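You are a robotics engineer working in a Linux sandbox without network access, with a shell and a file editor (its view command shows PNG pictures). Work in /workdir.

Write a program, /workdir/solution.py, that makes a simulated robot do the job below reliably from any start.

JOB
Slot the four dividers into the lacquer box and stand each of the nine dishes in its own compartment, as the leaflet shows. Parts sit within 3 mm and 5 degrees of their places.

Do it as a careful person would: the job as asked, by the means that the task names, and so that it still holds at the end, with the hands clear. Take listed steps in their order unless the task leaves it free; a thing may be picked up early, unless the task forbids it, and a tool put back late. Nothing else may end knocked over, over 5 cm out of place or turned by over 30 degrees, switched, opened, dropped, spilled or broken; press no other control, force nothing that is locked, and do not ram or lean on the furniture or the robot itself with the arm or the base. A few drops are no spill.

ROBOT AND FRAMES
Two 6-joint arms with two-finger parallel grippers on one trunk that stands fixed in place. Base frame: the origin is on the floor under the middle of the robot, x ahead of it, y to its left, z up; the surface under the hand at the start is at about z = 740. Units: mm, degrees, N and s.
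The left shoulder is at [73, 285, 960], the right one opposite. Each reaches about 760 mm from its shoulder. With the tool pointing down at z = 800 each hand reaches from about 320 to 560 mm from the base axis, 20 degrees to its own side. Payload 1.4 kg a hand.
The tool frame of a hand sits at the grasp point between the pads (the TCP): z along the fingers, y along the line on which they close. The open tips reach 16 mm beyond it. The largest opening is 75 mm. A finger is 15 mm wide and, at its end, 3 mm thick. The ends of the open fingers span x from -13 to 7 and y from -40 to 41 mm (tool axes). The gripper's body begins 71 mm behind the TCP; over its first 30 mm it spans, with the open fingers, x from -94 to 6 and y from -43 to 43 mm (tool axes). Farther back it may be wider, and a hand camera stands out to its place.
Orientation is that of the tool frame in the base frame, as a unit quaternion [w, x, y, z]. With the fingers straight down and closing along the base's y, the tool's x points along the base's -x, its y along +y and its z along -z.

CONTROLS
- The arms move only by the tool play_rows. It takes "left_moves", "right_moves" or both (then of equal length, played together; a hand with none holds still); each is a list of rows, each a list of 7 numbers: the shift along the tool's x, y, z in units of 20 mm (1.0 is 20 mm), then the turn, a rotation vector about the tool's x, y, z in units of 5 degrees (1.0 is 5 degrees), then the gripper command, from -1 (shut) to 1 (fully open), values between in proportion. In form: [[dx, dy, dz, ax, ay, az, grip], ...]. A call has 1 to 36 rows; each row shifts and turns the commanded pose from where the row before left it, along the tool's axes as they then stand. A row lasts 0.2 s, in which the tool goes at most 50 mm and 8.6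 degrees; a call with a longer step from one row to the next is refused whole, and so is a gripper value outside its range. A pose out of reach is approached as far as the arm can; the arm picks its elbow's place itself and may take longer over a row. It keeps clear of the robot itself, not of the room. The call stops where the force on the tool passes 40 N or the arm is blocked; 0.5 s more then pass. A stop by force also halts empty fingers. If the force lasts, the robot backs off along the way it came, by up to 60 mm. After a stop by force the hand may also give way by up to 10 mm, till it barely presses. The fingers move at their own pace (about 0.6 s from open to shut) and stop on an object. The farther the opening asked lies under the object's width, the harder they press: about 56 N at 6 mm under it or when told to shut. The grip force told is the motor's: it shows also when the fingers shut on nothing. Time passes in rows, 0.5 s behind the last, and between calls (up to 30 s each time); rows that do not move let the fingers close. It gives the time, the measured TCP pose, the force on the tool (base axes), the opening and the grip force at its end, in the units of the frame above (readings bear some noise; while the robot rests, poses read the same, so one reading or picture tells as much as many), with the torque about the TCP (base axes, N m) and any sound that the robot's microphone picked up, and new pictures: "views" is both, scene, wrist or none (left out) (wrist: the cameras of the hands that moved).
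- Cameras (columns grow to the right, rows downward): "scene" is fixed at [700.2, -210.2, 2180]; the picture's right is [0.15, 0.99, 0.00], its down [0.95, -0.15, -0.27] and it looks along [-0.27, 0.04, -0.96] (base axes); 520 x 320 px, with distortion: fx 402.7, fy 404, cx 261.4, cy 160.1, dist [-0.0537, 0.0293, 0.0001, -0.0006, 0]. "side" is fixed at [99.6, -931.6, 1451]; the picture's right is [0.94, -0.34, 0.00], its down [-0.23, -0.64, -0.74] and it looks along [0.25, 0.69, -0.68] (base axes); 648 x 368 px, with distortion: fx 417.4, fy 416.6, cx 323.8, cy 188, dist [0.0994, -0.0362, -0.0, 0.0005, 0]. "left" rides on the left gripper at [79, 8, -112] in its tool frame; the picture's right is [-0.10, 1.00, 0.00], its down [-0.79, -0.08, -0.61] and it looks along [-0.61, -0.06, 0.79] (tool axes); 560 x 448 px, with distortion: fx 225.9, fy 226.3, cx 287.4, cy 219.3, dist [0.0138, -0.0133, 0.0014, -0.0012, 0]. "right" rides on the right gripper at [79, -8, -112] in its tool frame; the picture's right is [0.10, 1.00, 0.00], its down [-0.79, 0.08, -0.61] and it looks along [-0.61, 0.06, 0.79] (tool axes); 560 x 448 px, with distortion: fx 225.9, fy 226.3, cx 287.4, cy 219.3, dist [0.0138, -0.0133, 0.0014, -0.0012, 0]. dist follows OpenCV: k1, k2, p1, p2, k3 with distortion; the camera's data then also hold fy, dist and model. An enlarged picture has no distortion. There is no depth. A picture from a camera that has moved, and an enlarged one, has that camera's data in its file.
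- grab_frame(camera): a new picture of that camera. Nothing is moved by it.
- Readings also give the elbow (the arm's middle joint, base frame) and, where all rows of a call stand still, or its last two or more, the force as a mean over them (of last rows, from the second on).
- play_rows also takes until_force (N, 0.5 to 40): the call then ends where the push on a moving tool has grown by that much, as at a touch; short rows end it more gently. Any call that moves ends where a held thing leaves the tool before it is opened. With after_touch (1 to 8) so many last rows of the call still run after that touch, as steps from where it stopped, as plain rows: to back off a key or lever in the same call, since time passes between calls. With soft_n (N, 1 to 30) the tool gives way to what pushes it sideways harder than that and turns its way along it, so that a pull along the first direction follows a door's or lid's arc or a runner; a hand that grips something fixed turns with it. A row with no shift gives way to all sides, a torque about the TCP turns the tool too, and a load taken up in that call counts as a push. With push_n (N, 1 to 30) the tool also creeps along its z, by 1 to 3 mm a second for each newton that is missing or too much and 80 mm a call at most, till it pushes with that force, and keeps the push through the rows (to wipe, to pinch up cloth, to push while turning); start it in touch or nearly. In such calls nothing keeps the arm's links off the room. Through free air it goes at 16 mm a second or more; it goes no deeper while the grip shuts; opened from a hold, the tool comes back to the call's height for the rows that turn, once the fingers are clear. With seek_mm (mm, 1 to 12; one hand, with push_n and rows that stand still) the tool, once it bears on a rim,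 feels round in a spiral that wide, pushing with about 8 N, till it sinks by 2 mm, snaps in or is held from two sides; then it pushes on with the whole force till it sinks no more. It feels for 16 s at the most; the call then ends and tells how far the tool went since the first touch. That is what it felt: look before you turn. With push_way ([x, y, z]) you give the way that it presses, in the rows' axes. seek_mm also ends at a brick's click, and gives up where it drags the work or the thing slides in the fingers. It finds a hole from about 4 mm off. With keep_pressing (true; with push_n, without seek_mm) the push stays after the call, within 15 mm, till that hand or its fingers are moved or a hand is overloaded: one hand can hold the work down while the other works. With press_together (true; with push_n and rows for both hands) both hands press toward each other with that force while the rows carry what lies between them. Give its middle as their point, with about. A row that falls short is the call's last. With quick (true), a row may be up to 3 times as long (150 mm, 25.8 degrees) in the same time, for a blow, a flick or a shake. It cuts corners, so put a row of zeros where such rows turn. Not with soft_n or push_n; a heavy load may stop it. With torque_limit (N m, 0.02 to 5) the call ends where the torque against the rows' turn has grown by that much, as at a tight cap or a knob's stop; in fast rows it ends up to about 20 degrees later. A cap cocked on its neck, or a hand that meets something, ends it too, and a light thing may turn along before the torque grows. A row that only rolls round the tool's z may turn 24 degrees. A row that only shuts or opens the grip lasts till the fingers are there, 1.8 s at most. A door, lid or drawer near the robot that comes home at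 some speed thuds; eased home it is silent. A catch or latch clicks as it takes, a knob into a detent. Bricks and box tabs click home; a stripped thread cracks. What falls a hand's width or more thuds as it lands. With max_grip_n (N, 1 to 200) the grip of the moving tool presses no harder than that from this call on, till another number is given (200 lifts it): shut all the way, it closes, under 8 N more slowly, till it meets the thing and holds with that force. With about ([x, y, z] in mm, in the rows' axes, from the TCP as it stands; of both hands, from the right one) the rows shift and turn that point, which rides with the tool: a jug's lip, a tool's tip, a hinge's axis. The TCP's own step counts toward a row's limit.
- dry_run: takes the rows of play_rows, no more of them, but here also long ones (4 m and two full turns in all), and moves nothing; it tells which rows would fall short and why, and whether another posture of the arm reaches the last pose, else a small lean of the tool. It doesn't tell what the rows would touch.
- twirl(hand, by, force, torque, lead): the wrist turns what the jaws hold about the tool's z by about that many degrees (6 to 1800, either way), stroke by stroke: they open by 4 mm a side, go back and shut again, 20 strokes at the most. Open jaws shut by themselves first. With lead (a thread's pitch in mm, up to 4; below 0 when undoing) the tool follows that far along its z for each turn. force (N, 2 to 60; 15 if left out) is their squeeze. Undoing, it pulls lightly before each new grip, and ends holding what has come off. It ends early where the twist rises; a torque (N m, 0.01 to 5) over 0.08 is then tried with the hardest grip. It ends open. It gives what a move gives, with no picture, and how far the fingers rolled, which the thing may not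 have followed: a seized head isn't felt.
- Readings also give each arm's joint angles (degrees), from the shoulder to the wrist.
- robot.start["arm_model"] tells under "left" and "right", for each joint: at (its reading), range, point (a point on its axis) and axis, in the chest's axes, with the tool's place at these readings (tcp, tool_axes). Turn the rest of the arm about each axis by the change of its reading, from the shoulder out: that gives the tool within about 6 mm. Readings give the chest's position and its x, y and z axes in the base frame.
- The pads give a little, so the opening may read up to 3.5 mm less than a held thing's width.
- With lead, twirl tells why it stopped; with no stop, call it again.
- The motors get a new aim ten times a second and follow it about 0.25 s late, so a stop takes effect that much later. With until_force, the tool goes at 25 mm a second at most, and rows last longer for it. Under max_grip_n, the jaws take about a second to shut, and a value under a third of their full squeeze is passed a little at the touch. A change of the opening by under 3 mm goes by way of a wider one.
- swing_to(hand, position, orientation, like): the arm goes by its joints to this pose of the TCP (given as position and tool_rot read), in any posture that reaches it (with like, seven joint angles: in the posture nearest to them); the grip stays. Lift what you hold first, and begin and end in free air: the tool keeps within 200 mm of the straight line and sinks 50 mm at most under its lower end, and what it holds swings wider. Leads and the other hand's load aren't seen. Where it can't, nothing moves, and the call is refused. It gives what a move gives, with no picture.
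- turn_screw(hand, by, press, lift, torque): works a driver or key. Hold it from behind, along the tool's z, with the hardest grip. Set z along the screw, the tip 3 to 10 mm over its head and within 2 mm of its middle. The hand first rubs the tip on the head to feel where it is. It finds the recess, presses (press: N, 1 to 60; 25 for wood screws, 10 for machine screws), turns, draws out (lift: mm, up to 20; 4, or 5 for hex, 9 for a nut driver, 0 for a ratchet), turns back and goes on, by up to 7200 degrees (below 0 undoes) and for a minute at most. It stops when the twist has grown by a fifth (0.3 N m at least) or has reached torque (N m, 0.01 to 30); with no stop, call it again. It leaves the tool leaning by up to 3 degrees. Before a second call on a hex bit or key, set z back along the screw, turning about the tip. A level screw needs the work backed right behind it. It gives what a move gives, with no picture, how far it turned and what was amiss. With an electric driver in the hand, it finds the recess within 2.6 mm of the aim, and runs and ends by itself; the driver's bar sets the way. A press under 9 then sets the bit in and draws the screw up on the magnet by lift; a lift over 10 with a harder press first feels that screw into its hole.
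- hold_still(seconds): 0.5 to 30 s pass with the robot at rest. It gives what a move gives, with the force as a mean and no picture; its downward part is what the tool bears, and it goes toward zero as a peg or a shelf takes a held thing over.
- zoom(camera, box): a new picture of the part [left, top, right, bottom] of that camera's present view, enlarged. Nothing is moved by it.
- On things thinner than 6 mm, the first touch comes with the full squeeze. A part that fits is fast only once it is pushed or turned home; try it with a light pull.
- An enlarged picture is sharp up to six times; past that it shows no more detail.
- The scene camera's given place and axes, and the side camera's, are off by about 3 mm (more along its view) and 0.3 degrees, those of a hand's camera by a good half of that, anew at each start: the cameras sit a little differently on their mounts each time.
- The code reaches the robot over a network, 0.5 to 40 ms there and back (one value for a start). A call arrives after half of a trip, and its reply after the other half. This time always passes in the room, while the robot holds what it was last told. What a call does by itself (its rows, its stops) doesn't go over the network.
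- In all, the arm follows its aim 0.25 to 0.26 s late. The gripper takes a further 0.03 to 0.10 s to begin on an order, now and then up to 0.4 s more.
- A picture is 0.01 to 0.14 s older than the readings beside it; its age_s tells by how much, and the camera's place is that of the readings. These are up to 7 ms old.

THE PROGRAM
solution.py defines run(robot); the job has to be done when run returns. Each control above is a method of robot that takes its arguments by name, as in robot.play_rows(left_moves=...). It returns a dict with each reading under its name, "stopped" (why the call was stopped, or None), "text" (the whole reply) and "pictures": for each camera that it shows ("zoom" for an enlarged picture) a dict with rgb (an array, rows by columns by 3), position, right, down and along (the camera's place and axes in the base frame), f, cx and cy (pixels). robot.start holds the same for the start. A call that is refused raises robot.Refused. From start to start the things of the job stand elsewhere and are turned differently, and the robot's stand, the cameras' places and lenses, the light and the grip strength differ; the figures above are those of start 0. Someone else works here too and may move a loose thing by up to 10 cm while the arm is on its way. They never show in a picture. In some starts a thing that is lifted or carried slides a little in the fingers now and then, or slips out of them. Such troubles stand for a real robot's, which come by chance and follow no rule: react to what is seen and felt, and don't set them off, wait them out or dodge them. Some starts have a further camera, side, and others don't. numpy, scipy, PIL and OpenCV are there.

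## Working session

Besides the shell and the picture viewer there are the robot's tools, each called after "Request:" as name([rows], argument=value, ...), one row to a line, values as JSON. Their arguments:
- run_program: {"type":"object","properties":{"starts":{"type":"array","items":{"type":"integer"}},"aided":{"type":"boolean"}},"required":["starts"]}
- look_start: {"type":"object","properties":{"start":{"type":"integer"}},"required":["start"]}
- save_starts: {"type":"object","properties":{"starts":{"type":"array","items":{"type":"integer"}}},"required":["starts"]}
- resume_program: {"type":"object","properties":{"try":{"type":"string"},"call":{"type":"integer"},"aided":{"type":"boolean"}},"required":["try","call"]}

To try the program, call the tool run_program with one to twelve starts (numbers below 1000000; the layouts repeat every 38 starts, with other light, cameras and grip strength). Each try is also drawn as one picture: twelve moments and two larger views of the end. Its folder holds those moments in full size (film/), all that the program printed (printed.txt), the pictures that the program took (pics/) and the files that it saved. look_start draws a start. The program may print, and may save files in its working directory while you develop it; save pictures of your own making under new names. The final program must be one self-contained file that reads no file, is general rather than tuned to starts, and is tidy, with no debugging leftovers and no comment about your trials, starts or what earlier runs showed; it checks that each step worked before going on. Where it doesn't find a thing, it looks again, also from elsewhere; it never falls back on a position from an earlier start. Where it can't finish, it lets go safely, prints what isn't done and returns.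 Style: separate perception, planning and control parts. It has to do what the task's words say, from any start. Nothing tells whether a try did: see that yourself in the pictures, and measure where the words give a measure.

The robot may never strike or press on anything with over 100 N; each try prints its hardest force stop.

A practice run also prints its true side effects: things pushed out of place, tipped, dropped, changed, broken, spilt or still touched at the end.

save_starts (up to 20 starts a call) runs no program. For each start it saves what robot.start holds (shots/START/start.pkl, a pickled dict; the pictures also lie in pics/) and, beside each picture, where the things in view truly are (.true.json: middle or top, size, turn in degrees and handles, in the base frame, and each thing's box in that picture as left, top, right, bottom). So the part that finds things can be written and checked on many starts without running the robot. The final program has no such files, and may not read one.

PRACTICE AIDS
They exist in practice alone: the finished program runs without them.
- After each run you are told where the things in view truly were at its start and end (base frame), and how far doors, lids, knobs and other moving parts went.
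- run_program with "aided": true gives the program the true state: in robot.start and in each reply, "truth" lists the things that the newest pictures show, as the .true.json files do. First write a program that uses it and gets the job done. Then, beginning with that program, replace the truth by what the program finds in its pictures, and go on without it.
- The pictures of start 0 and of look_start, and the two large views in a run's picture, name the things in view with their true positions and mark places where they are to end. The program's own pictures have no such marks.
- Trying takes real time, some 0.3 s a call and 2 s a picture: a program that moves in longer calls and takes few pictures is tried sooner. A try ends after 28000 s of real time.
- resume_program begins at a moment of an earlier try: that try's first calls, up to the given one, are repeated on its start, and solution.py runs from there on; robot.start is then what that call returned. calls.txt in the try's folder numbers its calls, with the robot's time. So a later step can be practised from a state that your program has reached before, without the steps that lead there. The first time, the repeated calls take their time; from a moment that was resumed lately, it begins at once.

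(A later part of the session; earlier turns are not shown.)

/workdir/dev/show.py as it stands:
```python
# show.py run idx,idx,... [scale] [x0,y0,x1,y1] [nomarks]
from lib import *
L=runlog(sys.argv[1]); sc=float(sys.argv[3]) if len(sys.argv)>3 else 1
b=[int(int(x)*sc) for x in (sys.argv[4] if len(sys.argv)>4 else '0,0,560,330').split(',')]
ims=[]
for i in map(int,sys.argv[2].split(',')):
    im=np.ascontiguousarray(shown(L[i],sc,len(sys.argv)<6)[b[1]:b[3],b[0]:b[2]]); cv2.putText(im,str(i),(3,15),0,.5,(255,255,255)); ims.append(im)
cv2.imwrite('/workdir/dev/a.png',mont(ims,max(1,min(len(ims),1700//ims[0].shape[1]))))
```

```bash
cd /workdir; cat src/p5_arm.py src/p6_job.py
```

```text
# ======================================================================================================
# Control: one arm
# ======================================================================================================

class Trouble(Exception):
    """A step did not work out."""


def enlarged(robot, camera, corner, size):
    return View(robot.zoom(camera=camera, box=[int(edge) for edge in (*corner, *(corner + size))])["pictures"]["zoom"])


class ArmModel:
    """Where the tool truly is at given joint readings: joint offsets, and small shifts of root and tool."""

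    DOUBT = np.array([2.0] * 6 + [10.0] * 3 + [1.5] * 3 + [0.3] * 3)
    NOISE = np.array([1.0] * 3 + [0.25] * 3)

    def __init__(self, side):
        self.side = side
        self.setbacks = []      # postures in which the present step went wrong; the next try takes others
        self.forget()

    def forget(self):
        self.errors, self.sightings = np.zeros(len(self.DOUBT)), []
        self.base = np.eye(4)       # where the robot stands by this arm's readings, in the fixed camera's terms

    def tool(self, joints, errors=None):
        errors = self.errors if errors is None else errors
        return pose(errors[6:9]) @ forward(self.side, joints + errors[:6]) @ nudge(errors[9:])

    def joints(self, tool):
        return inverse(self.side, pose(-self.errors[6:9]) @ tool @ inv(nudge(self.errors[9:]))) - self.errors[:6]

    @property
    def least_elbow(self):
        """Where the hand hangs farther in than it is read, the arm stretches to make up for it and is straight sooner."""
        return np.clip(25 + 3 * self.errors[1:4].sum(), 24, 44)

    def reaches(self, tool):
        joints = self.joints(tool)
        return np.all((joints > JOINT_MIN) & (joints < JOINT_MAX + 1)) and joints[2] > self.least_elbow - 4

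    def stretched(self, tool, farther):
        """The pose, moved along the pads: outward by up to so much, or a little inward if the arm is too short."""
        along = unit(np.cross(tool[:3, 1], Z))
        outward = along * np.sign(along @ (tool[:3, 3] - ARM_ROOT[self.side]))
        tools = pose(np.outer(np.arange(farther, -5, -0.5), outward)) @ tool
        return tools[np.argmax(self.joints(tools)[:, 2] > self.least_elbow)]

    def learn(self, joints, tool):
        def misfit(errors):
            return np.concatenate([twist(self.tool(at, errors), seen) / self.NOISE for at, seen in self.sightings]
                                  + [errors / self.DOUBT])

        self.sightings.append((joints, tool))
        self.errors = least_squares(misfit, self.errors, loss="soft_l1", f_scale=2.0, max_nfev=8).x
        self.base = pose(np.mean([(seen - forward(self.side, at))[:3, 3] for at, seen in self.sightings], 0) * [1, 1, 0])


class Arm:
    """Moves one arm by its joints, leaning on each by its friction, and takes its hand's pictures."""

    FRICTION = np.array([0.39, 0.57, 0.48, 0.44, 0.53, 0.44])    # how far a moving joint trails its command,
    REACH_FRICTION = np.array([0, 0.85, 0, 0, 0, 0]) / 1000      # and how much farther for each mm of reach
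    SCATTER = np.array([0.05, 0.13, 0.28, 0.12, 0.09, 0.09])     # how far it may still land from its aim
    STIFFNESS = np.array([1400.0] * 3 + [175.0] * 3)             # N mm for each degree
    JOINT_SETS = np.array(list(itertools.product((False, True), repeat=6))[1:])

    def __init__(self, robot, side):
        self.robot, self.side, self.model = robot, side, ArmModel(side)
        self.opening, self.mount = FULL_OPENING, None
        self.weight, self.droop = 0.0, np.zeros(6)
        self._read(robot.start)
        self.command = forward(side, self.joints)

    def _read(self, reply):
        """Keep a reply's readings. The joints are sharpened with the pose that is read beside them."""
        sign = -1 if self.side == "left" else 1
        told = np.delete(reply[f"{self.side}_joint angles"], 2)
        joints = (told - [0, 0, 0, 0, 90, 0]) * [sign, 1, 1, 1, -sign, -sign]
        rotation = Rotation.from_quat(np.roll(reply[f"{self.side}_tool_rot"], -1)).as_matrix()
        weights = 0.04 / np.array([0.2] * 3 + [0.08] * 3)
        jacobian = joint_jacobian(lambda at: forward(self.side, at), joints) * weights[:, None]
        misfit = twist(forward(self.side, joints), pose(reply[f"{self.side}_position"], rotation)) * weights
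        self.joints = joints + np.linalg.solve(jacobian.T @ jacobian + np.eye(6), jacobian.T @ misfit)
        self.width, self.force = reply[f"{self.side}_gripper_width"], np.array(reply[f"{self.side}_wrist_force"])

    @property
    def tool(self):
        return self.model.tool(self.joints)

    def take_stock(self):
        """Swing up a little in free air. This fixes the commanded pose, from which all rows count."""
        joints = np.clip(self.joints - [0, 2, 0, -2, 0, 0], JOINT_MIN + [1, 1, 12, 1, 1, 1], JOINT_MAX - 2)
        goal = forward(self.side, joints)
        self._read(self.robot.swing_to(hand=self.side, position=goal[:3, 3].tolist(),
                                       orientation=np.roll(Rotation.from_matrix(goal[:3, :3]).as_quat(), 1).tolist()))
        self.command = goal

    def _rows_to(self, joints):
        goal = forward(self.side, np.clip(joints, JOINT_MIN + [1, 1, 4, 0.3, 1, 0.3], JOINT_MAX - 0.3))
        step = inv(self.command) @ goal
        count = int(max(np.linalg.norm(step[:3, 3]) / 48, np.linalg.norm(turn_of(step)) / 8.2)) + 1
        spin, grip = turn_of(step) / count, float(np.clip(2 * self.opening / FULL_OPENING - 1, -1, 1))
        self.command = goal
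        return [(turn(-spin * k) @ step[:3, 3] / count / 20).tolist() + (spin / 5).tolist() + [grip]
                for k in range(count)]

    def _play(self, rows, **options):
        for first in range(0, len(rows), 36):
            reply = self.robot.play_rows(**{f"{self.side}_moves": rows[first:first + 36]}, **options)
            self._read(reply)
            short = [text for name, text in reply.items() if name.startswith(f"{self.side} hand out of reach")]
            if reply["stopped"] or short:
                self.command = forward(self.side, self.joints)
                raise Trouble(f"the {self.side} arm was stopped: {reply['stopped'] or short[0]}")

    def _order(self, joints, leaning=0.0):
        """The command under which the joints come to this posture, leaning this way on their friction."""
        place = partial(forward, self.side)
        reach = np.hypot(*(place(joints)[:3, 3] - ARM_ROOT[self.side])[:2])
        bearing = self.weight * np.degrees(joint_jacobian(place, joints)[2]) / self.STIFFNESS
        return joints + self.droop + bearing + leaning * (self.FRICTION + reach * self.REACH_FRICTION)

    def follow(self, path):
        """Pass through postures, one a row, then wait and take the lean off the joints so that they stay."""
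        rows, aim, leaning = [], self.joints, np.zeros(6)
        for joints in path:
            leaning, aim = np.clip(leaning + (joints - aim) / 0.03, -1, 1), joints
            rows += self._rows_to(self._order(aim, leaning))
        self._play(rows + [row for share in (1, 1, 0) for row in self._rows_to(self._order(aim, share * leaning))])

    def sweep(self, path):
        """Follow a path through free air. What each joint then falls short of its aim tells of its droop."""
        moving = np.abs(path[-1] - self.joints) > 1
        self.follow(path)
        self.droop += 0.15 * np.clip(path[-1] - self.joints, -0.7, 0.7) * moving

    def miss(self, goal, focus):
        """How far a frame that rides on the tool is from where the goal would put it, in that frame's axes."""
        return twist(np.eye(4), inv(goal @ focus) @ self.tool @ focus)

    def posture(self, goal, focus, slack, joint_sets=JOINT_SETS):
        """Joints that bring the focus to the goal. Rough joints stay still where smoother ones can make up for them."""
        if not self.model.reaches(goal):
            raise Trouble(f"the {self.side} arm cannot reach there")
        ideal, undo = self.model.joints(goal), inv(goal @ focus)
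        jacobian = joint_jacobian(lambda at: undo @ self.model.tool(at) @ focus, ideal) / np.array(slack)[:, None]
        choices = []
        for moving in joint_sets:
            off = np.where(moving, 0, self.joints - ideal)
            off[moving] = np.linalg.lstsq(jacobian[:, moving], -jacobian @ off, rcond=None)[0]
            left = np.abs(jacobian @ off)
            choices.append(((left.max() > 0.7, left @ left + ((jacobian * self.SCATTER * moving) ** 2).sum()), off))
        return ideal + min(choices, key=lambda choice: choice[0])[1]

    def step(self, goal, focus=np.eye(4), slack=(1, 1, 1, 0.5, 0.5, 0.5), pace=0.5):
        self.follow(glide(self.model, self.joints, self.posture(goal, focus, slack), pace=pace))

    def feel_along(self, goals, focus, slack):
        """Pass through nearby poses in touch with something. The elbow, the roughest joint, takes no part."""
        self.follow([self.posture(goal, focus, slack, [np.arange(6) != 2]) for goal in goals])

    def settle(self, goal, focus, slack, tries=5):
        """Step toward the goal until the readings put the focus within its slack."""
        for _ in range(tries):
            if np.all(np.abs(self.miss(goal, focus)) <= slack):
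                break
            self.step(goal, focus, slack)

    def align(self, sight, focus, slack, looks=3):
        """Settle on the goal that sight() gives from a new picture, until a picture shows the focus there."""
        for _ in range(looks):
            goal = sight()
            if np.all(np.abs(self.miss(goal, focus)) <= slack):
                break
            self.settle(goal, focus, 0.75 * np.array(slack), tries=4)
        return goal

    def grip(self, opening, **limit):
        self.opening = opening
        self._play([row for _ in range(3) for row in self._rows_to(self._order(self.joints))], **limit)

    def look(self):
        """A picture from the hand's camera, placed by the arm's model, with the gripper blanked out."""
        view = View(self.robot.grab_frame(camera=self.side)["pictures"][self.side])
        if self.mount is None:
            fit = fit_shape(view, partial(finger_outline, opening=self.opening), self.tool, (2, 2, 2, 0.2, 0.2, 0.2), view.pose)
            if not fit.holds(0.7):
                raise Trouble(f"the {self.side} hand's camera does not show the fingers")
            self.mount = inv(fit.pose) @ view.pose
        view.pose = self.tool @ self.mount
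        view.hidden = view.covered([apply(self.model.base, PLATE_HULL), *gripper_solids(self.tool, self.width + 1)], 2)
        return view

    def look_closer(self, view, points):
        """The part of a view from the present posture that shows these points, enlarged."""
        pixels = view.project(points)
        size = view.size * np.clip(((np.ptp(pixels, axis=0) + 12) / view.size).max(), 1 / 6, 1)
        close = enlarged(self.robot, self.side, np.clip((pixels.max(0) + pixels.min(0) - size) / 2, 0, view.size - size), size)
        close.pose = view.pose @ inv(view.given) @ close.given
        close.hidden = close.covered(gripper_solids(self.tool, self.width + 1), 6)
        return close
# ======================================================================================================
# Control: the job
# ======================================================================================================

BAR_GRIP, DISH_GRIP = 45.0, 30.0
LOW_CORNER = pose(-X * BAR_HALF)
ENTRY_GAPS = (2.0, 3.6, 1.0)    # how far from the wall a divider's end is let down, try by try
WALL_PULL = -4.0                # a divider's end is drawn this far past the wall, so that it stays against it
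WELL_PLACED = 2.0               # a dish that is farther than this from its place is set again
MOST_IDLE_STEPS = 40            # so many steps in a row may pass with no further part in its place


def first_found(what, sightings):
    for found in sightings:
        if found is not None:
            return found
    raise Trouble(f"the {what} is nowhere to be seen")


class Job:
    def __init__(self, robot):
        self.robot, self.layout = robot, Layout()
        self.arms = {side: Arm(robot, side) for side in ("right", "left")}
        self.models = {side: arm.model for side, arm in self.arms.items()}
        self.arm = self.arms["right"]       # the one at work; the other is parked
        self.load, self.calibrated = None, False
        self.bar_rest = None                # where a divider can be stood on the tray again
        self.unchecked = None               # the slot that a divider was brought to, until it has been looked at
        self.unsure = set()                 # dishes that may have fallen over
        self.fetched = []                   # the dishes that a hand has gone for, once for each time
        self.allowances = {}                # how far off to aim a dish that has missed its place before
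        self.perch = None                   # the posture in free air from which the hand has gone down to work

    # ---- Getting about

    def travel(self, joints):
        arm, load = self.arm, self.load
        balls = hand_balls(arm.side, max(arm.width, arm.opening))
        path = route(arm.model, arm.joints, joints, np.concatenate([balls, load.balls()]) if load else balls,
                     self.layout.solids(arm.model), load and load.pose) if np.isfinite(joints).all() else None
        if path is None:
            raise Trouble(f"the {arm.side} arm has no clear way")
        self.perch = None
        arm.sweep(path)
        self.perch = joints

    def travel_to(self, tool):
        self.travel(self.arm.model.joints(tool))

    def park(self):
        joints = PARKED[self.arm.side].copy()
        if self.load:
            joints[3] = min(joints[3] - np.degrees(np.arcsin(self.load.grasp.tool[0, 2])), JOINT_MAX[3] - 2)
        if np.abs(self.arm.joints - joints).max() > 5:
            self.travel(joints)

    def use(self, side):
        if self.arm.side != side:
            self.park()
            self.arm, self.perch = self.arms[side], None
            self.arm.take_stock()
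        return self.arm

    def fold_arms(self):
        for side, arm in self.arms.items():
            arm.take_stock()
            folded = np.concatenate([arm.joints[:1], PARKED[side][1:]])
            arm.follow(np.concatenate([glide(arm.model, arm.joints, folded), glide(arm.model, folded, PARKED[side])]))
        self.arm.take_stock()

    def back_off(self):
        """After a setback, bring the hand into free air and see whether it still holds its part."""
        arm, perch, self.perch = self.arm, self.perch, None
        arm.model.setbacks.append(arm.joints)
        if perch is not None:
            arm.follow(glide(arm.model, arm.joints, perch, pace=0.4))
        try:
            arm.take_stock()
        except self.robot.Refused:
            self.park()
            arm.take_stock()
        if self.load:
< truncated lines 287-462 >
...cus, slack)
        self.take(Load(kind, between_pads(inv(arm.tool) @ bar, BAR_TOP), move.grasp), BAR_GRIP)
        del layout.racked[index]
        if self.bar_rest is None or not layout.in_box(bar[:3, 3]) and distance(bar, self.bar_rest) > 15:
            self.bar_rest = layout.beside(bar)
        arm.step(raised(arm.tool, 14), self.load.pose, (1, 1, 2, 1, 0.5, 0.5), pace=0.25)
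        arm.step(pose(move.pick.way) @ goal)

    def insert_bar(self, slot, way, gap):
        """Dip the end under the camera into its slot, draw it to the wall, then let the far end feel its way in."""
        arm, load, box = self.arm, self.load, self.layout.box

        def at(depth, gap, aside=0.0, slope=BAR_SLOPE, swing=0.0):
            return box @ slot @ entry_pose(depth, gap, aside, slope, swing) @ inv(load.pose)

        def sight(depth, gap):
            nonlocal box
            box = self.sight_box(arm.look(), box, 1.5)
            return at(depth, gap)

        self.travel_to(pose(way) @ box @ slot @ showing_pose(load.grasp))
        view = arm.look()
        self.sight_held_bar(view)
        box, corner = self.sight_box(view, box, 4), load.pose @ LOW_CORNER
        arm.settle(at(-7, gap), corner, (1.5, 1.5, 2, 0.6, 0.5, 0.5))
        arm.align(partial(sight, -4, gap), corner, (0.9, 0.9, 2.2, 1.3, 0.8, 0.35))
        arm.step(at(5, gap - 0.5), corner, (0.5, 0.5, 1.5, 2, 1.2, 0.3), pace=0.15)
        slack = (0.5, 0.5, 1, 1.5, 1, 0.15)
        arm.feel_along([at(5 + 0.4 * row, max(WALL_PULL, -1.5 * row), aside)
                        for row, aside in enumerate((0, 0, 0, 1.5, 2.5, 0, -1.5, -2.5, 0, 0))], corner, slack)
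        short, aside, high = arm.miss(sight(8, 0), corner)[:3]
        entered = abs(short) < 3 and abs(aside) < 2 and high < 4
        if entered:
            arm.feel_along([at(10 + row, WALL_PULL, swing=swing)
                            for row, swing in enumerate((0, 0, 0, 0, 0, 0.4, 0.8, 0, -0.4, -0.8, 0))], corner, slack)
            arm.feel_along([at(21, -1, slope=slope) for slope in np.linspace(BAR_SLOPE, -0.3, 7)], corner, slack)
            sight(0, 0)
            ends = apply(inv(box @ slot) @ arm.tool @ load.pose, [-X * BAR_HALF, X * BAR_HALF])
            entered = ends[:, 2].max() < 14
        if not entered:
            arm.step(at(-8, 1.5), corner, slack, pace=0.25)
        return entered

    def inspect_bar(self, kind):
        """Look from the side whether a divider has gone right down. If not, note where it stands."""
        layout, slot, outline = self.layout, self.unchecked, partial(bar_outline, kind=kind, ground="box")
        for tool in side_views(self.arm.model, layout, layout.box @ slot)[:3]:
            view = self.look_from(self.arm.side, tool)
            box = self.sight_box(view, layout.box, 4)
            home = fit_shape(view, outline, box @ slot, (0.5, 0.3, 0.4, 0.5, 0.1, 0.1))
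            high = best_fit(view, outline, [box @ slot @ stand for stand in HIGH_STANDS], (3, 2, 3, 2, 1.5, 1))
            if home.holds(max(0.45, high.share - 0.3)):
                layout.filled.append((kind, slot))
                break
            if high.holds(0.55):
                layout.racked.append((kind, layout.box @ inv(box) @ high.pose))
                break
        else:
            raise Trouble(f"the {title(kind)} is not to be seen in its slot")
        self.unchecked = None

    def deliver_bar(self, kind, slot):
        layout = self.layout
        rest = plan_rest(self.arm.model, layout, self.load, [layout.box @ slot])
        if rest:
            place, way = rest
            self.unchecked = inv(layout.box) @ place
            if any(self.insert_bar(self.unchecked, way, gap) for gap in ENTRY_GAPS[self.load.setbacks:]):
                self.release()
                self.arm.step(pose(way) @ self.arm.tool)
                return
        self.arm.model.setbacks.append(self.arm.joints)
        self.put_aside()
        raise Trouble(f"the {title(kind)} does not go into its slot")

    # ---- Dishes

    def sight_dish(self, view, name, guess, doubt):
        """A dish in line with the fingers, as the hand's camera places it. The doubt's y runs from pad to pad."""
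        layout, tool = self.layout, self.arm.tool
        centre, fallen = apply(guess, DISH_MIDDLE), tilt_of(guess) > FALLEN
        in_the_way = [apply(self.arm.model.base, PLATE_HULL)]
        in_the_way += [apply(frame, DISH_HULL) for other, frame in layout.dishes.items()
                       if other != name and distance(frame, view.pose) < distance(guess, view.pose)]
        if fallen and layout.in_box(centre):
            toward = level_pose((*centre[:2], TABLE_Z), bearing(view.pose[:3, 3] - centre))
            in_the_way.append(apply(toward, cuboid((32, -50, 0), (36, 50, BOX_TOP))))
        sunk = layout.in_box(centre) and guess[2, 3] < TABLE_Z + BOX_TOP - 5 and not fallen
        fit = fit_dish(view, guess, doubt, level_pose(centre, bearing(tool[:3, 1]) - 90), view.covered(in_the_way, 1), sunk)
        if not fit.holds(0.5):
            raise Trouble(f"the hand's camera does not show the {title(name)} where it was")
        return fit.pose

    def examine(self, name, view):
        """Look closely at each place where this view may show the dish, and give its pose if it is there."""
        layout, standing = self.layout, find_dishes(view, self.layout.box)
        others = [apply(dish, DISH_MIDDLE) for other, dish in layout.dishes.items() if other not in self.unsure | {name}]
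        printed = view.covered([] if layout.leaflet is None else [apply(layout.leaflet, LEAFLET_HULL)], 0)
        points = []
        for point in ([apply(standing[name], DISH_MIDDLE)] if name in standing else []) + find_glaze(view, name):
            if (layout.on_table(point) and view.shows(view.project(point), printed)
                    and all(np.linalg.norm(point - other) > 35 for other in others + points)):
                points.append(point)
        for point in points[:4]:
            floor = TABLE_Z + BOX_FLOOR if layout.in_box(point) else TRAY_Z - 2
            for side, tool in close_views(self.models, layout, point)[:2]:
                dish = fit_stray_dish(self.look_from(side, tool), name, point, floor)
                if dish is not None and all(np.linalg.norm(apply(dish, DISH_MIDDLE) - other) > 25 for other in others):
                    return dish
        return None

    def search_dish(self, name):
        self.unsure.discard(name)
        self.layout.dishes[name] = first_found(title(name), (self.examine(name, view) for view in self.views()))

    def dish_step(self):
        """A dish that may have fallen is looked for first. Then one that is astray in the box is fetched, then the rest."""
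        layout = self.layout
        if self.unsure:
            return partial(self.search_dish, min(self.unsure))
        waiting = [name for name in CELLS if name in layout.dishes and name not in layout.placed]
        for name in sorted(waiting, key=lambda name: (self.fetched.count(name) // 8, not layout.in_box(layout.dishes[name][:3, 3]))):
            move = plan_dish(self.models, layout, name)
            if move is None or move.cost > 13:
                move = plan_dish(self.models, layout, name, layout.rests(name, layout.dishes[name])[:45])
            if move is None and tilt_of(layout.dishes[name]) > 45:
                move = plan_turning(self.models, layout, name)
            if move:
                return partial(self.fetch_dish, name, move)
        self.unsure = set(CELLS) - layout.placed
        raise Trouble("no dish is to be seen within reach")

    def fetch_dish(self, name, move):
        arm, layout = self.use(move.side), self.layout
        dish, hold, way = layout.dishes[name], move.pick.spin @ move.grasp.tool, pose(move.pick.way)
        focus, fallen = pose(8 * Z, move.grasp.tool[:3, :3].T), tilt_of(dish) > FALLEN
        slack = (1.2, 2, 1.5, 1.2, 1.2, 3) if move.grasp.short else (2.5, 2, 2.5, 1.2, 2, 3)

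        def sight(doubt=2, askew=0.6):
            nonlocal dish
            dish = self.sight_dish(arm.look(), name, dish, (doubt, doubt, 0.7 * doubt, askew, askew, askew))
            return arm.model.stretched(upright(dish) @ hold, min(move.grasp.short, 6))

        self.fetched.append(name)
        arm.opening = DISH_OPENING
        self.travel_to(way @ upright(dish) @ hold)
        self.unsure.add(name)
        goal = sight(2.5, 2) if fallen else sight(6)
        if np.isinf(strain(arm.model, upright(dish) @ hold)):
            layout.dishes[name] = raised(dish, (layout.dishes[name] - dish)[2, 3])
            self.unsure.discard(name)
            return
        arm.settle(pose(0.6 * move.pick.way) @ goal, focus, (5, 2, 7, 2, 3, 3))
        arm.settle(goal, focus, slack)
        if not (fallen or screened(arm.model, goal, goal[:3, 3])):
            goal = arm.align(sight, focus, slack)
        self.take(Load(name, between_pads(inv(arm.tool) @ dish, DISH_RIM), move.grasp, move.stopover), DISH_GRIP)
        del layout.dishes[name]
        arm.step(way @ goal)
        if not self.holds(name):
            raise Trouble(f"the {title(name)} has not come up with the fingers")

    def deliver_dish(self, name):
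        """Put the dish where it was meant to go, or else on the nearest free place that the hand can reach."""
        layout, load = self.layout, self.load
        wanted = layout.box @ CELLS[name] if load.stopover is None else load.stopover
        self.stand_dish(*self.choose_rest(filter(partial(layout.has_room, name), (wanted, *layout.rests(name, wanted)))))
        self.unsure.discard(name)
        off = inv(layout.box @ CELLS[name]) @ layout.dishes[name]
        if np.hypot(*off[:2, 3]) < WELL_PLACED:
            layout.placed.add(name)

    def stand_dish(self, place, way):
        """Lower the dish, steering by the box if it goes in there, let go, and note where it has come to stand."""
        arm, load, box = self.arm, self.load, self.layout.box
        target, in_box = inv(box) @ place, self.layout.in_box(place[:3, 3])
        allowance = self.allowances.get(load.name, np.zeros(3))

        def at(height):
            rotation = (box @ target @ load.grasp.tool)[:3, :3]
            askew = np.degrees(np.cross(rotation @ load.pose[:3, 2], box[:3, 2]))
            rotation = turn(askew * min(1, 4 / (np.linalg.norm(askew) + 1e-9))) @ rotation
            tilt = np.radians(min(tilt_of(rotation @ load.pose[:3, :3]), 90))
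            base = apply(load.pose, Z * DISH_TOP / 2 * (1 - np.cos(tilt)))
            dip = ((base - apply(load.pose, np.concatenate([DISH_BASE, DISH_WALL]))) @ rotation[2]).max()
            return pose(apply(box @ target, allowance + Z * (height + dip)) - rotation @ base, rotation)

        def sight(height, doubt=1.5, slip=(0.2, 0.01, 1, 0.01, 0.3, 0.01)):
            nonlocal box
            view = arm.look()
            load.pose = inv(arm.tool) @ self.sight_dish(view, load.name, arm.tool @ held, slip)
            box = self.sight_box(view, box, doubt) if in_box else box
            return at(height)

        self.travel_to(pose(way) @ place @ load.grasp.tool)
        held = load.pose
        try:
            goal = sight(0, 4, (0.5, 0.2, 3, 0.2, 3, 0.01))
        except Trouble:
            goal = sight(0, 4, (4, 0.2, 5, 0.2, 8, 0.01))
        arm.settle(pose(0.7 * way) @ goal, load.pose, (3, 3, 3, 1.5, 1.5, 3))
        held = load.pose
        arm.settle(at(7), load.pose, (2, 2, 3, 1.5, 1.5, 4))
        if in_box:
            arm.align(partial(sight, 2), load.pose, (1.2, 1.2, 2, 2, 2, 6), looks=4)
        else:
            arm.step(at(-4), load.pose, (1, 1, 1, 2.5, 2.5, 5), pace=0.25)
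        dish = upright(arm.tool @ load.pose)
        self.release()
        self.layout.dishes[load.name] = place
        arm.step(pose(way) @ arm.tool)
        view = arm.look()
        if in_box:
            box = self.sight_box(view, box, 2)
            dish = self.sight_dish(view, load.name, box @ target, (2.5, 2.5, 0.1, 0.3, 0.3, 0.01))
            self.allowances[load.name] = np.clip(allowance - 0.3 * (inv(box @ target) @ dish)[:3, 3], -1.5, 1.5)
        else:
            dish = self.sight_dish(view, load.name, dish, (3, 3, 3, 2, 2, 0.01))
        self.layout.dishes[load.name] = self.layout.box @ inv(box) @ dish

    # ---- The order of the work

    def next_step(self):
        """What the leaflet asks for next, or None when all is in."""
        layout = self.layout
        if not self.calibrated:
            return self.calibrate
        if len(layout.filled) < len(SLOTS):
            kind, slot = SLOTS[len(layout.filled)]
            if self.load:
                return partial(self.deliver_bar, kind, slot)
            loose = [other for other, _ in layout.racked].count(kind)
            if self.unchecked is not None and loose < self.undone().count(title(kind)):
                return partial(self.inspect_bar, kind)
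            return partial(self.fetch_bar, kind, slot) if loose else partial(self.search_bar, kind)
        if self.load:
            return partial(self.deliver_dish, self.load.name) if self.load.setbacks % 4 < 3 else self.put_aside
        return self.dish_step() if self.undone() else None

    def undone(self):
        return ([title(kind) for kind, _ in SLOTS[len(self.layout.filled):]]
                + [title(name) for name in CELLS if name not in self.layout.placed])

    def work(self):
        """Go through the steps until a fresh look over the table finds nothing left, or nothing gets on any more."""
        fewest, idle, upset, looked = np.inf, 0, False, False
        while idle < MOST_IDLE_STEPS and (self.undone() or not looked):
            idle += 1
            if len(self.undone()) < fewest:
                idle, fewest = 0, len(self.undone())
                for model in self.models.values():
                    model.setbacks.clear()
            try:
                if upset:
                    self.back_off()
                step = None if upset or self.layout.box is None else self.next_step()
                (step or self.survey)()
                upset, looked = False, step is None
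            except (Trouble, self.robot.Refused) as trouble:
                print(f"Setback: {trouble}")
                upset = True

    def finish(self):
        """Put down whatever is still in the hand and draw the arm back."""
        if self.undone():
            self.back_off()
        if self.load:
            self.put_aside()
        self.park()

    def persist(self, step, tries=3):
        for _ in range(tries):
            try:
                step()
                return True
            except (Trouble, self.robot.Refused) as trouble:
                print(f"Setback: {trouble}")
        return False


def run(robot):
    job = Job(robot)
    if job.persist(job.fold_arms):
        job.work()
        job.persist(job.finish)
    print("Not in place: " + ", ".join(job.undone()) if job.undone() else "All dividers and dishes are in their places.")
```

```bash
cd /workdir; sed -n 440,530p runs/035_start120/printed.txt | cut -c1-220
```

```text
 STOOD salmon roe [-0.6  -0.73  0.04] 0.2 
 PLAN spin 0 right lean 62 cost 67.8 firm 0 yaw 0 at [-3.66  0.   36.4 ] via None
 PLAN spin 0 right lean 62 cost 33.5 firm 0 yaw 0 at [-3.66  0.   36.4 ] via [ 576. -336.  742.]
FETCH_DISH carrot c383
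   #120 c386 dish 0.93/161 [ 5.7  -1.65  0.15 -0.24  1.54 -0.01]
 PLAN spin 0 right lean 64 cost 72.2 firm 0 yaw 0 at [-3.88  0.   39.2 ] via None
 PLAN spin 0 right lean 64 cost 36.0 firm 0 yaw 0 at [-3.88  0.   39.2 ] via [ 576. -336.  742.]
FETCH_DISH carrot c386
   #121 c388 dish 0.91/159 [ 1.73  1.46  0.46 -0.07  0.35 -0.  ]
      step [-0.04  2.48  0.37 -3.03  0.06  0.02] miss [-2.14 -0.15 -4.82 -0.01 -0.18  0.03] F [-1.  0.  0.]
      step [ 0.06  4.5  -4.3   0.01  0.02 -0.02] miss [-0.76  0.65  2.91  0.02  0.03  0.1 ] F [ 4. -1.  2.]
      step [-0.02 -0.44  0.98 -0.8  -0.19 -0.09] miss [-0.63 -0.2   3.58  0.   -0.23 -0.14] F [ 0. -0.  0.]
      step [-0.05  0.37 -0.65  0.03  0.08  0.01] miss [ 0.34 -0.62  4.06  0.03 -0.49 -0.11] F [-2. -0.  0.]
      step [ 0.04 -0.33  0.77 -0.32  0.31  0.19] miss [-0.38  0.67  3.29 -0.01 -0.38  0.29] F [-5. -0.  2.]
      step [-0.06 -0.62  1.09 -0.6  -0.19 -0.1 ] miss [-0.68 -0.54  4.48  0.   -0.5   0.02] F [ 1. -1.  1.]
   #122 c395 dish 0.97/122 [ 1.27 -0.48 -1.83  0.21  0.11 -0.01]
      step [ 0.07  2.1  -4.3   1.31 -0.01 -0.09] miss [ 3.52  0.8   9.43  0.05 -1.39  0.05] F [-1. -0.  3.]
      step [-0.02 -0.79  1.8  -0.31 -0.31 -0.01] miss [ 0.9  -0.32  6.2  -0.05 -0.69 -0.25] F [-4.  1.  4.]
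      step [-0.05 -0.34  0.59 -0.19  0.18  0.  ] miss [ 0.47 -0.37  6.46  0.03 -0.64 -0.14] F [-3.  0.  3.]
      step [-0.1   0.05  0.12 -0.3   0.12  0.1 ] miss [ 0.66 -1.41  5.96 -0.01 -0.77 -0.08] F [-4. -1.  4.]
   #123 c400 dish 0.94/121 [-0.69 -1.24 -2.45  0.2   0.29 -0.01]
      step [ 0.05  0.41 -1.09  0.31 -0.02 -0.08] miss [ 2.4   0.43 10.81  0.05 -1.14 -0.08] F [ 3. -2.  3.]
      step [ 0.03  0.45 -0.72  0.2  -0.19 -0.01] miss [ 2.89  0.25 10.19 -0.02 -1.22 -0.23] F [-4.  0.  4.]
      step [ 0.13  0.26 -0.67  0.3   0.11  0.01] miss [ 3.53  2.25 11.18  0.01 -1.32  0.  ] F [ 0. -0.  3.]
      step [ 0.    0.65 -1.23  0.78 -0.72 -0.21] miss [ 3.48  0.24  9.94 -0.1  -1.11 -0.73] F [-1. -0.  1.]
   #124 c405 dish 0.97/122 [ 2.55  2.46  0.91  0.24  0.18 -0.01]
      step [-0.06  0.93 -0.99  0.9   0.62  0.28] miss [ 1.39 -1.19  1.9  -0.07 -0.27 -0.11] F [-2. -1.  2.]
      step [-0.09 -2.29  2.3  -2.41  0.29  0.01] miss [ 6.91 -1.71 21.09 -0.04 -2.67  0.06] F [-5.  0.  4.]
      step [-0.04  1.26 -1.33  2.59  0.61  0.21] miss [ 0.99 -0.36  6.51  0.12 -0.16  0.66] F [ 2. -0.  2.]
      step [-0.05  0.11  0.52 -0.98 -0.    0.01] miss [ 1.48 -1.05  4.56  0.1  -0.52  0.61] F [ 1. -0.  2.]
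   grip 0 -> 0.0
   grip 63.0 -> 63.1
TROUBLE c411 the fingers missed the carrot dish [ 781. -314.  794.] 63.1
Setback: the fingers missed the carrot dish
SURVEY #125 c425 box [416.13 -34.84] -4.5 bars 0 + 4 dishes 9 placed 8 leaflet True |salm[-0.9 -1.1] |ches[-0.9 -0.3] |blac[-0.7  0.8] |egg [-0.2 -1.9] |praw[-0.2  0.1] |lotu[ 0.8 -0.4] |kelp[ 0.5 -0.2] |fish[-0.4 -1.4]
SEARCH_DISH carrot c425
EXAMINE carrot c435
 STRAY #127 carrot [ 779.09 -313.34  768.  ] (array([ 781.22, -316.25,  762.6 ]), 2, array([ 0.03, -0.  ,  1.  ])) None None
 PLAN spin 0 right lean 62 cost 71.7 firm 0 yaw 0 at [-3.66  0.   36.4 ] via None
 PLAN spin 0 right lean 64 cost 36.5 firm 0 yaw -9 at [-3.88  0.   39.2 ] via [ 576. -296.  742.]
FETCH_DISH carrot c438
   #128 c440 dish 0.86/160 [ 3.75  2.22 -0.6  -0.06  0.05  0.  ]
 PLAN spin 0 right lean 64 cost 75.2 firm 0 yaw 0 at [-3.88  0.   39.2 ] via None
 PLAN spin 0 right lean 64 cost 38.9 firm 0 yaw 0 at [-3.88  0.   39.2 ] via [ 576. -296.  742.]
FETCH_DISH carrot c440
   #129 c442 dish 0.91/158 [ 0.79 -1.12 -0.95 -0.12  0.47  0.  ]
      step [ 0.09  1.92  1.49 -3.53 -0.6  -0.48] miss [-3.85  1.68 -7.55  0.14  0.23 -0.6 ] F [-2. -0. -1.]
      step [-0.18 -0.72  0.99 -0.89  0.72  0.5 ] miss [-3.02  1.23 -3.24 -0.01 -0.4   0.09] F [-2.  0.  0.]
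      step [-0.03  4.52 -4.18 -1.49 -0.12 -0.32] miss [ 1.98  0.52  8.8   0.2  -1.55 -0.19] F [ 0. -0.  1.]
      step [ 0.01 -0.78  1.7  -0.72 -0.01  0.03] miss [ 0.41  0.71  7.75  0.17 -1.35 -0.17] F [-5.  0.  5.]
      step [ 0.01 -0.32  0.21 -0.17 -0.08 -0.  ] miss [ 1.05  0.52 10.67  0.13 -1.63 -0.24] F [ 2. -1.  0.]
      step [ 0.04 -0.12  0.58 -0.02 -0.08  0.08] miss [-0.54  0.74  7.55  0.04 -1.17 -0.24] F [-4.  0.  3.]
      step [ 0.04  2.44 -4.98  2.6  -0.23  0.  ] miss [ 2.31  0.51  7.06 -0.06 -1.11 -0.4 ] F [-1.  0.  3.]
   #130 c450 dish 0.94/122 [ 2.13  1.35 -1.61  0.34  0.18 -0.01]
      step [ 0.03 -0.87  1.77 -0.91  0.08 -0.  ] miss [ 1.26 -0.21  8.8  -0.02 -1.12 -0.3 ] F [ 3. -0.  2.]
      step [ 0.13  0.23  0.22  0.31  0.03 -0.01] miss [-0.9   1.6   3.12  0.02 -0.36 -0.15] F [-7. -0.  2.]
      step [-0.01 -1.37  2.11 -1.6  -0.49 -0.18] miss [ 0.08  0.09  9.26 -0.04 -1.21 -0.69] F [ 3. -0.  1.]
      step [-0.02  3.27 -6.02  3.59 -0.    0.01] miss [ 1.09 -0.18  3.08 -0.03 -0.37 -0.71] F [-2.  1.  2.]
   #131 c455 dish 0.95/122 [-1.16  1.59 -5.24  0.11  0.54 -0.  ]
      step [-0.04 -1.3   2.1  -1.9   0.59  0.28] miss [ 3.12 -0.75 14.73 -0.06 -1.47 -0.09] F [-4.  0.  3.]
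      step [ 0.02  0.46 -0.92  1.    0.2   0.03] miss [ 2.25  0.15 12.68  0.02 -0.94  0.12] F [-4.  1.  5.]
      step [ 0.05 -0.66  0.63 -0.78  0.01 -0.01] miss [ 4.11  0.75 18.77  0.01 -1.75  0.17] F [ 5. -1.  4.]
      step [-0.02 -0.55  1.76 -0.73 -0.21  0.01] miss [ 1.84 -0.05 14.29 -0.08 -1.26 -0.03] F [-3. -1.  2.]
   #132 c460 dish 0.94/122 [ 1.05  0.01  5.14 -0.05 -0.05  0.  ]
      step [ 0.    0.41 -0.79  0.81  0.01 -0.03] miss [ 1.13  0.01  7.31 -0.04 -0.83 -0.04] F [-5.  0.  3.]
      step [-0.    0.45 -0.88  0.61  0.01  0.02] miss [ 1.13 -0.04  6.48 -0.05 -0.65 -0.03] F [-1.  0.  3.]
      step [ 0.   -0.22  0.28 -0.41  0.   -0.  ] miss [ 1.92 -0.03  8.54 -0.06 -1.01 -0.02] F [ 0. -1.  2.]
      step [ 0.01  0.31 -0.8   0.59 -0.02  0.01] miss [ 2.11  0.02  8.87 -0.07 -0.9  -0.03] F [ 6. -1.  1.]
   grip 0 -> 19.0
   grip 63.0 -> 63.5
TROUBLE c466 the fingers missed the carrot dish [ 778. -313.  794.] 63.5
Setback: the fingers missed the carrot dish
SURVEY #133 c480 box [416.13 -34.84] -4.5 bars 0 + 4 dishes 9 placed 8 leaflet True |salm[-0.9 -1.1] |ches[-0.9 -0.3] |blac[-0.7  0.8] |egg [-0.2 -1.9] |praw[-0.2  0.1] |lotu[ 0.8 -0.4] |kelp[ 0.5 -0.1] |fish[-0.4 -1.4]
SEARCH_DISH carrot c480
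EXAMINE carrot c490
 STRAY #135 carrot [ 779.81 -313.19  768.  ] (array([ 783.62, -317.13,  762.07]), 0, array([0., 0., 1.])) None None
 PLAN spin 0 right lean 64 cost 75.4 firm 0 yaw -9 at [-3.88  0.   39.2 ] via None
 PLAN spin 0 right lean 64 cost 39.2 firm 0 yaw -9 at [-3.88  0.   39.2 ] via [ 568. -320.  742.]
FETCH_DISH carrot c493
   #136 c495 dish 0.89/160 [ 3.57  3.98  0.53 -0.27  1.17  0.  ]
 PLAN spin 0 right lean 64 cost 80.1 firm 0 yaw -9 at [-6.88  0.   39.2 ] via None
 PLAN spin 0 right lean 64 cost 41.9 firm 0 yaw -9 at [-6.88  0.   39.2 ] via [ 568. -320.  742.]
FETCH_DISH carrot c495
   #137 c497 dish 0.86/158 [ 0.57  0.48  0.15  0.2   0.53 -0.  ]
 PLAN spin 0 right lean 64 cost 82.3 firm 0 yaw 0 at [-6.88  0.   39.2 ] via None
 PLAN spin 0 right lean 64 cost 44.1 firm 0 yaw 0 at [-6.88  0.   39.2 ] via [ 568. -320.  742.]
FETCH_DISH carrot c497
   #138 c499 dish 0.87/160 [-1.06 -2.17  0.04 -0.42  0.22  0.01]
      step [-0.25  2.5   0.21 -2.59 -0.01 -0.  ] miss [-2.02  0.36 -2.3   0.05 -0.2  -0.11] F [ 6.  0. -1.]
      step [ 0.    7.03 -7.58  1.41  0.01  0.32] miss [-1.27  0.18 -5.19 -0.2   0.65  0.04] F [-4. -0.  1.]
      step [ 0.02 -0.33 -0.53  0.28 -0.07 -0.2 ] miss [ 0.72  0.3   2.07 -0.08  0.08 -0.09] F [-6.  0.  2.]
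```

```bash
cd /workdir; sed -n 76,262p src/p6_job.py
```

```text
            arm.follow(glide(arm.model, arm.joints, perch, pace=0.4))
        try:
            arm.take_stock()
        except self.robot.Refused:
            self.park()
            arm.take_stock()
        if self.load:
            self.load.stopover, self.load.setbacks = None, self.load.setbacks + 1
            if not self.holds(self.load.name):
                self.carry(None)

    def carry(self, load):
        self.load, self.arm.weight = load, DISH_WEIGHT if load and load.name in CELLS else 0.0

    def holds(self, name, squarely=False):
        least, most = (45 if squarely else 35, 54) if name in CELLS else (1.2, 7.5)
        return least < self.arm.width < most

    def take(self, load, force):
        opening = self.arm.opening
        self.arm.grip(0, max_grip_n=force)
        if not self.holds(load.name, squarely=True):
            self.arm.grip(opening)
            raise Trouble(f"the fingers missed the {title(load.name)}")
        self.carry(load)

    def release(self):
        self.arm.grip(DISH_OPENING - 2 if self.load.name in CELLS else BAR_RELEASE)
        self.carry(None)

    def put_aside(self):
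        """Stand the held part outside the box. It is pressed down a little, which sets it level in the fingers."""
        arm, load, layout = self.arm, self.load, self.layout
        places = layout.rests(load.name, arm.tool, cells=False) if load.name in CELLS else [self.bar_rest]
        place, way = self.choose_rest(places)
        goal = place @ inv(load.pose)
        self.travel_to(pose(way) @ goal)
        arm.settle(raised(goal, 6), load.pose, (3, 1.5, 3, 1, 1, 1))
        arm.step(raised(goal, -4), load.pose, pace=0.25)
        self.release()
        self.unchecked = None
        arm.step(pose(way) @ goal)

    def choose_rest(self, places):
        rest = plan_rest(self.arm.model, self.layout, self.load, places)
        if rest is None:
            raise Trouble(f"there is no place within reach for the {title(self.load.name)}")
        return rest

    # ---- Looking

    def table_view(self):
        whole = View(self.robot.grab_frame(camera="scene")["pictures"]["scene"])
        size = whole.size * 0.35
        corners = [(whole.size - size) * (column, row) for row in (0, 0.5, 1) for column in (0, 0.5, 1)]
        return stitched(whole, [enlarged(self.robot, "scene", corner, size) for corner in corners], 3)

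    def views(self):
        """Views of the table: the fixed camera's, then those of the hands from one place after another."""
        self.park()
        yield self.table_view()
        for side in [self.arm.side] if self.load else self.arms:
            for tool in lookouts(self.models[side], self.layout):
                yield self.look_from(side, tool)

    def look_from(self, side, tool):
        arm = self.use(side)
        if not self.load:
            arm.opening = FULL_OPENING
        self.travel_to(tool)
        return arm.look()

    def survey(self):
        """Look over the table afresh. Only what is in the box is carried over, and only if it is still there."""
        before, views = self.layout, self.views()
        view = next(views)
        before.leaflet = find_leaflet(view)
        box = first_found("box", (find_box(other, before.filled) for other in itertools.chain([view], views)))
        racked, dishes = find_racked_bars(view), find_dishes(view, box)
        racked += [(kind, box @ inv(before.box) @ bar) for kind, bar in before.racked if before.in_box(bar[:3, 3])]
        if self.load:
            dishes.pop(self.load.name, None)
        self.unsure |= {name for name, dish in before.dishes.items()
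                        if name not in dishes or distance(dish, dishes[name]) > 12 or tilt_of(dish) > FALLEN}
        placed = {name for name in before.placed & set(dishes) if distance(dishes[name], box @ CELLS[name]) < 3}
        self.unsure -= placed
        standing = [dish for name, dish in dishes.items() if name not in self.unsure]
        spots = find_free_spots(view, [box, *standing, *(bar for _, bar in racked), *before.spots]) + standing
        self.layout = Layout(box, before.leaflet, racked, before.filled, dishes, placed, spots, find_table(view))

    def sight_box(self, view, guess, doubt, share=0.6):
        """The box as the hand's camera places it."""
        solids = [apply(guess @ inv(self.layout.box) @ frame, DISH_HULL) for frame in self.layout.dishes.values()]
        hidden = view.hidden | view.covered(solids + ([self.load.corners(self.arm.tool)] if self.load else []))
        outline, doubt = partial(box_outline, filled=self.layout.filled), np.repeat([doubt, doubt / 3], 3)
        fits = []
        for scatter in np.random.default_rng(0).normal(size=(6, 6)) * np.linspace(0, 1, 6)[:, None] ** 0.3:
            pivot = self.arm.tool @ nudge(scatter * doubt)
            fits.append(fit_shape(view, outline, pivot @ inv(self.arm.tool) @ guess, doubt, pivot, hidden))
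            fit = max(fits, key=lambda fit: fit.share)
            if fit.holds(0.85) or fit.holds(share) and sum(other.share > fit.share - 0.02 for other in fits) > 1:
                break
        if not fit.holds(share, 40):
            raise Trouble("the hand's camera does not show the box where it was")
        return fit.pose

    def calibrate(self):
        """Learn the arms' errors from views of the box. They count only if the box has stayed in its place."""
        box = self.layout.box
        for side in self.arms:
            arm, misses = self.use(side), 0
            arm.model.forget()
            for tool in calibration_views(arm.model, self.layout):
                self.travel_to(tool)
                try:
                    seen = self.sight_box(arm.look(), box, 4 if arm.model.sightings else 9, 0.68)
                    arm.model.learn(arm.joints, box @ inv(seen) @ arm.tool)
                except Trouble:
                    misses += 1
                    if misses > 2:
                        raise
        self.survey()
        if np.any(np.abs(twist(box, self.layout.box)) > (2, 2, 2, 1, 1, 0.6)):
            raise Trouble("the box has moved")
        self.calibrated = True

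    # ---- Dividers

    def sight_bar(self, kind, guess, doubt):
        """A standing divider as the hand's camera places it. One in the box has no room to be far off."""
        view, ground = self.arm.look(), "box" if self.layout.in_box(guess[:3, 3]) else "tray"
        fit = fit_shape(view, partial(bar_outline, kind=kind, ground=ground), guess,
                        np.minimum(doubt, 2) if ground == "box" else doubt, pose(self.arm.tool[:3, 3], guess[:3, :3]))
        if not (fit.holds(0.5) and (ground == "box" or bar_ends_there(view, fit.pose, kind, ground))):
            raise Trouble(f"the hand's camera does not show the {title(kind)} where it was")
        return fit.pose

    def sight_held_bar(self, view):
        """Note how the divider over the box sits in the fingers, where it may have slid or sagged."""
        arm, load = self.arm, self.load
        bar, pads = arm.tool @ between_pads(load.pose, BAR_TOP), apply(arm.tool, 10 * Z)
        close = arm.look_closer(view, [pads, *apply(bar, [(-BAR_HALF - 10, 0, height) for height in (-5, BAR_TOP)])])
        pivot, outline = pose(pads, bar[:3, :3]), partial(bar_outline, kind=load.name, ground="box")
        fits = [fit_shape(close, outline, pivot @ nudge((0, 0, 0, 0, sag, 0)) @ inv(pivot) @ bar,
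                          (slide, 0.7, slide / 3, 0.2, 2.5, 0.2), pivot) for slide, sag in ((0.7, 0), (3, 0), (3, 7), (3, -6))]
        fits = [fit for fit in fits if fit.holds(0.6) and bar_ends_there(close, fit.pose, load.name, "box")]
        if not fits:
            raise Trouble(f"the hand's camera does not show the {title(load.name)} in the fingers")
        load.pose = inv(arm.tool) @ next(fit.pose for fit in fits if all(fit.share > other.share - 0.04 for other in fits))
        if tilt_of(load.grasp.tool @ load.pose) > 3:
            load.grasp = replace(load.grasp, tool=inv(load.pose))

    def search_bar(self, kind):
        bars = (bar for view in self.views() for other, bar in find_racked_bars(view) if other == kind)
        self.layout.racked.append((kind, first_found(title(kind), bars)))

    def fetch_bar(self, kind, slot):
        layout = self.layout
        choice = [index for index, (other, _) in enumerate(layout.racked) if other == kind]
        choice = [index for index in choice if layout.in_box(layout.racked[index][1][:3, 3])] or choice
        moves = {index: plan_bar(self.models, layout, index, slot) for index in choice}
        index = min(filter(moves.get, moves), key=lambda index: moves[index].cost, default=None)
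        if index is None:
            raise Trouble(f"no {title(kind)} is within reach")
        move = moves[index]
        arm, bar, hold = self.use(move.side), layout.racked[index][1] @ move.pick.spin, move.grasp.tool
        focus, slack = pose(rotation=hold[:3, :3].T), (2.5, 1.5, 2, 1, 0.7, 0.6)

        def sight(doubt=(2, 2, 0.05, 0.01, 0.01, 0.4)):
            nonlocal bar
            bar = self.sight_bar(kind, bar, doubt)
            return bar @ hold

        for tool in side_views(arm.model, layout, bar)[:1]:
            arm.opening = FULL_OPENING
            self.travel_to(tool)
            sight((7, 7, 3, 0.1, 0.3, 1))
        arm.opening = BAR_OPENING
        self.travel_to(pose(move.pick.way) @ bar @ hold)
        goal = sight((3, 3, 0.05, 0.01, 0.01, 0.6))
        arm.settle(pose(0.4 * move.pick.way) @ goal, focus, (3, 3, 3, 1, 1, 1))
        arm.settle(goal, focus, slack)
        goal = arm.align(sight, focus, slack)
        self.take(Load(kind, between_pads(inv(arm.tool) @ bar, BAR_TOP), move.grasp), BAR_GRIP)
        del layout.racked[index]
        if self.bar_rest is None or not layout.in_box(bar[:3, 3]) and distance(bar, self.bar_rest) > 15:
            self.bar_rest = layout.beside(bar)
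```

```bash
cd /workdir/dev; python3 show.py 035_start120 121,122,124,132 1 ; ls ../runs/035_start120 ../runs/035_start120/film
```

```text
../runs/035_start120:
calls.txt
film
film.png
log.pkl
pics
printed.txt
saves.pkl
solution.py

../runs/035_start120/film:
00_0s.png
01_62s.png
02_171s.png
03_274s.png
04_504s.png
05_779s.png
06_876s.png
07_1016s.png
08_1216s.png
09_1367s.png
10_1544s.png
11_1607s.png
```

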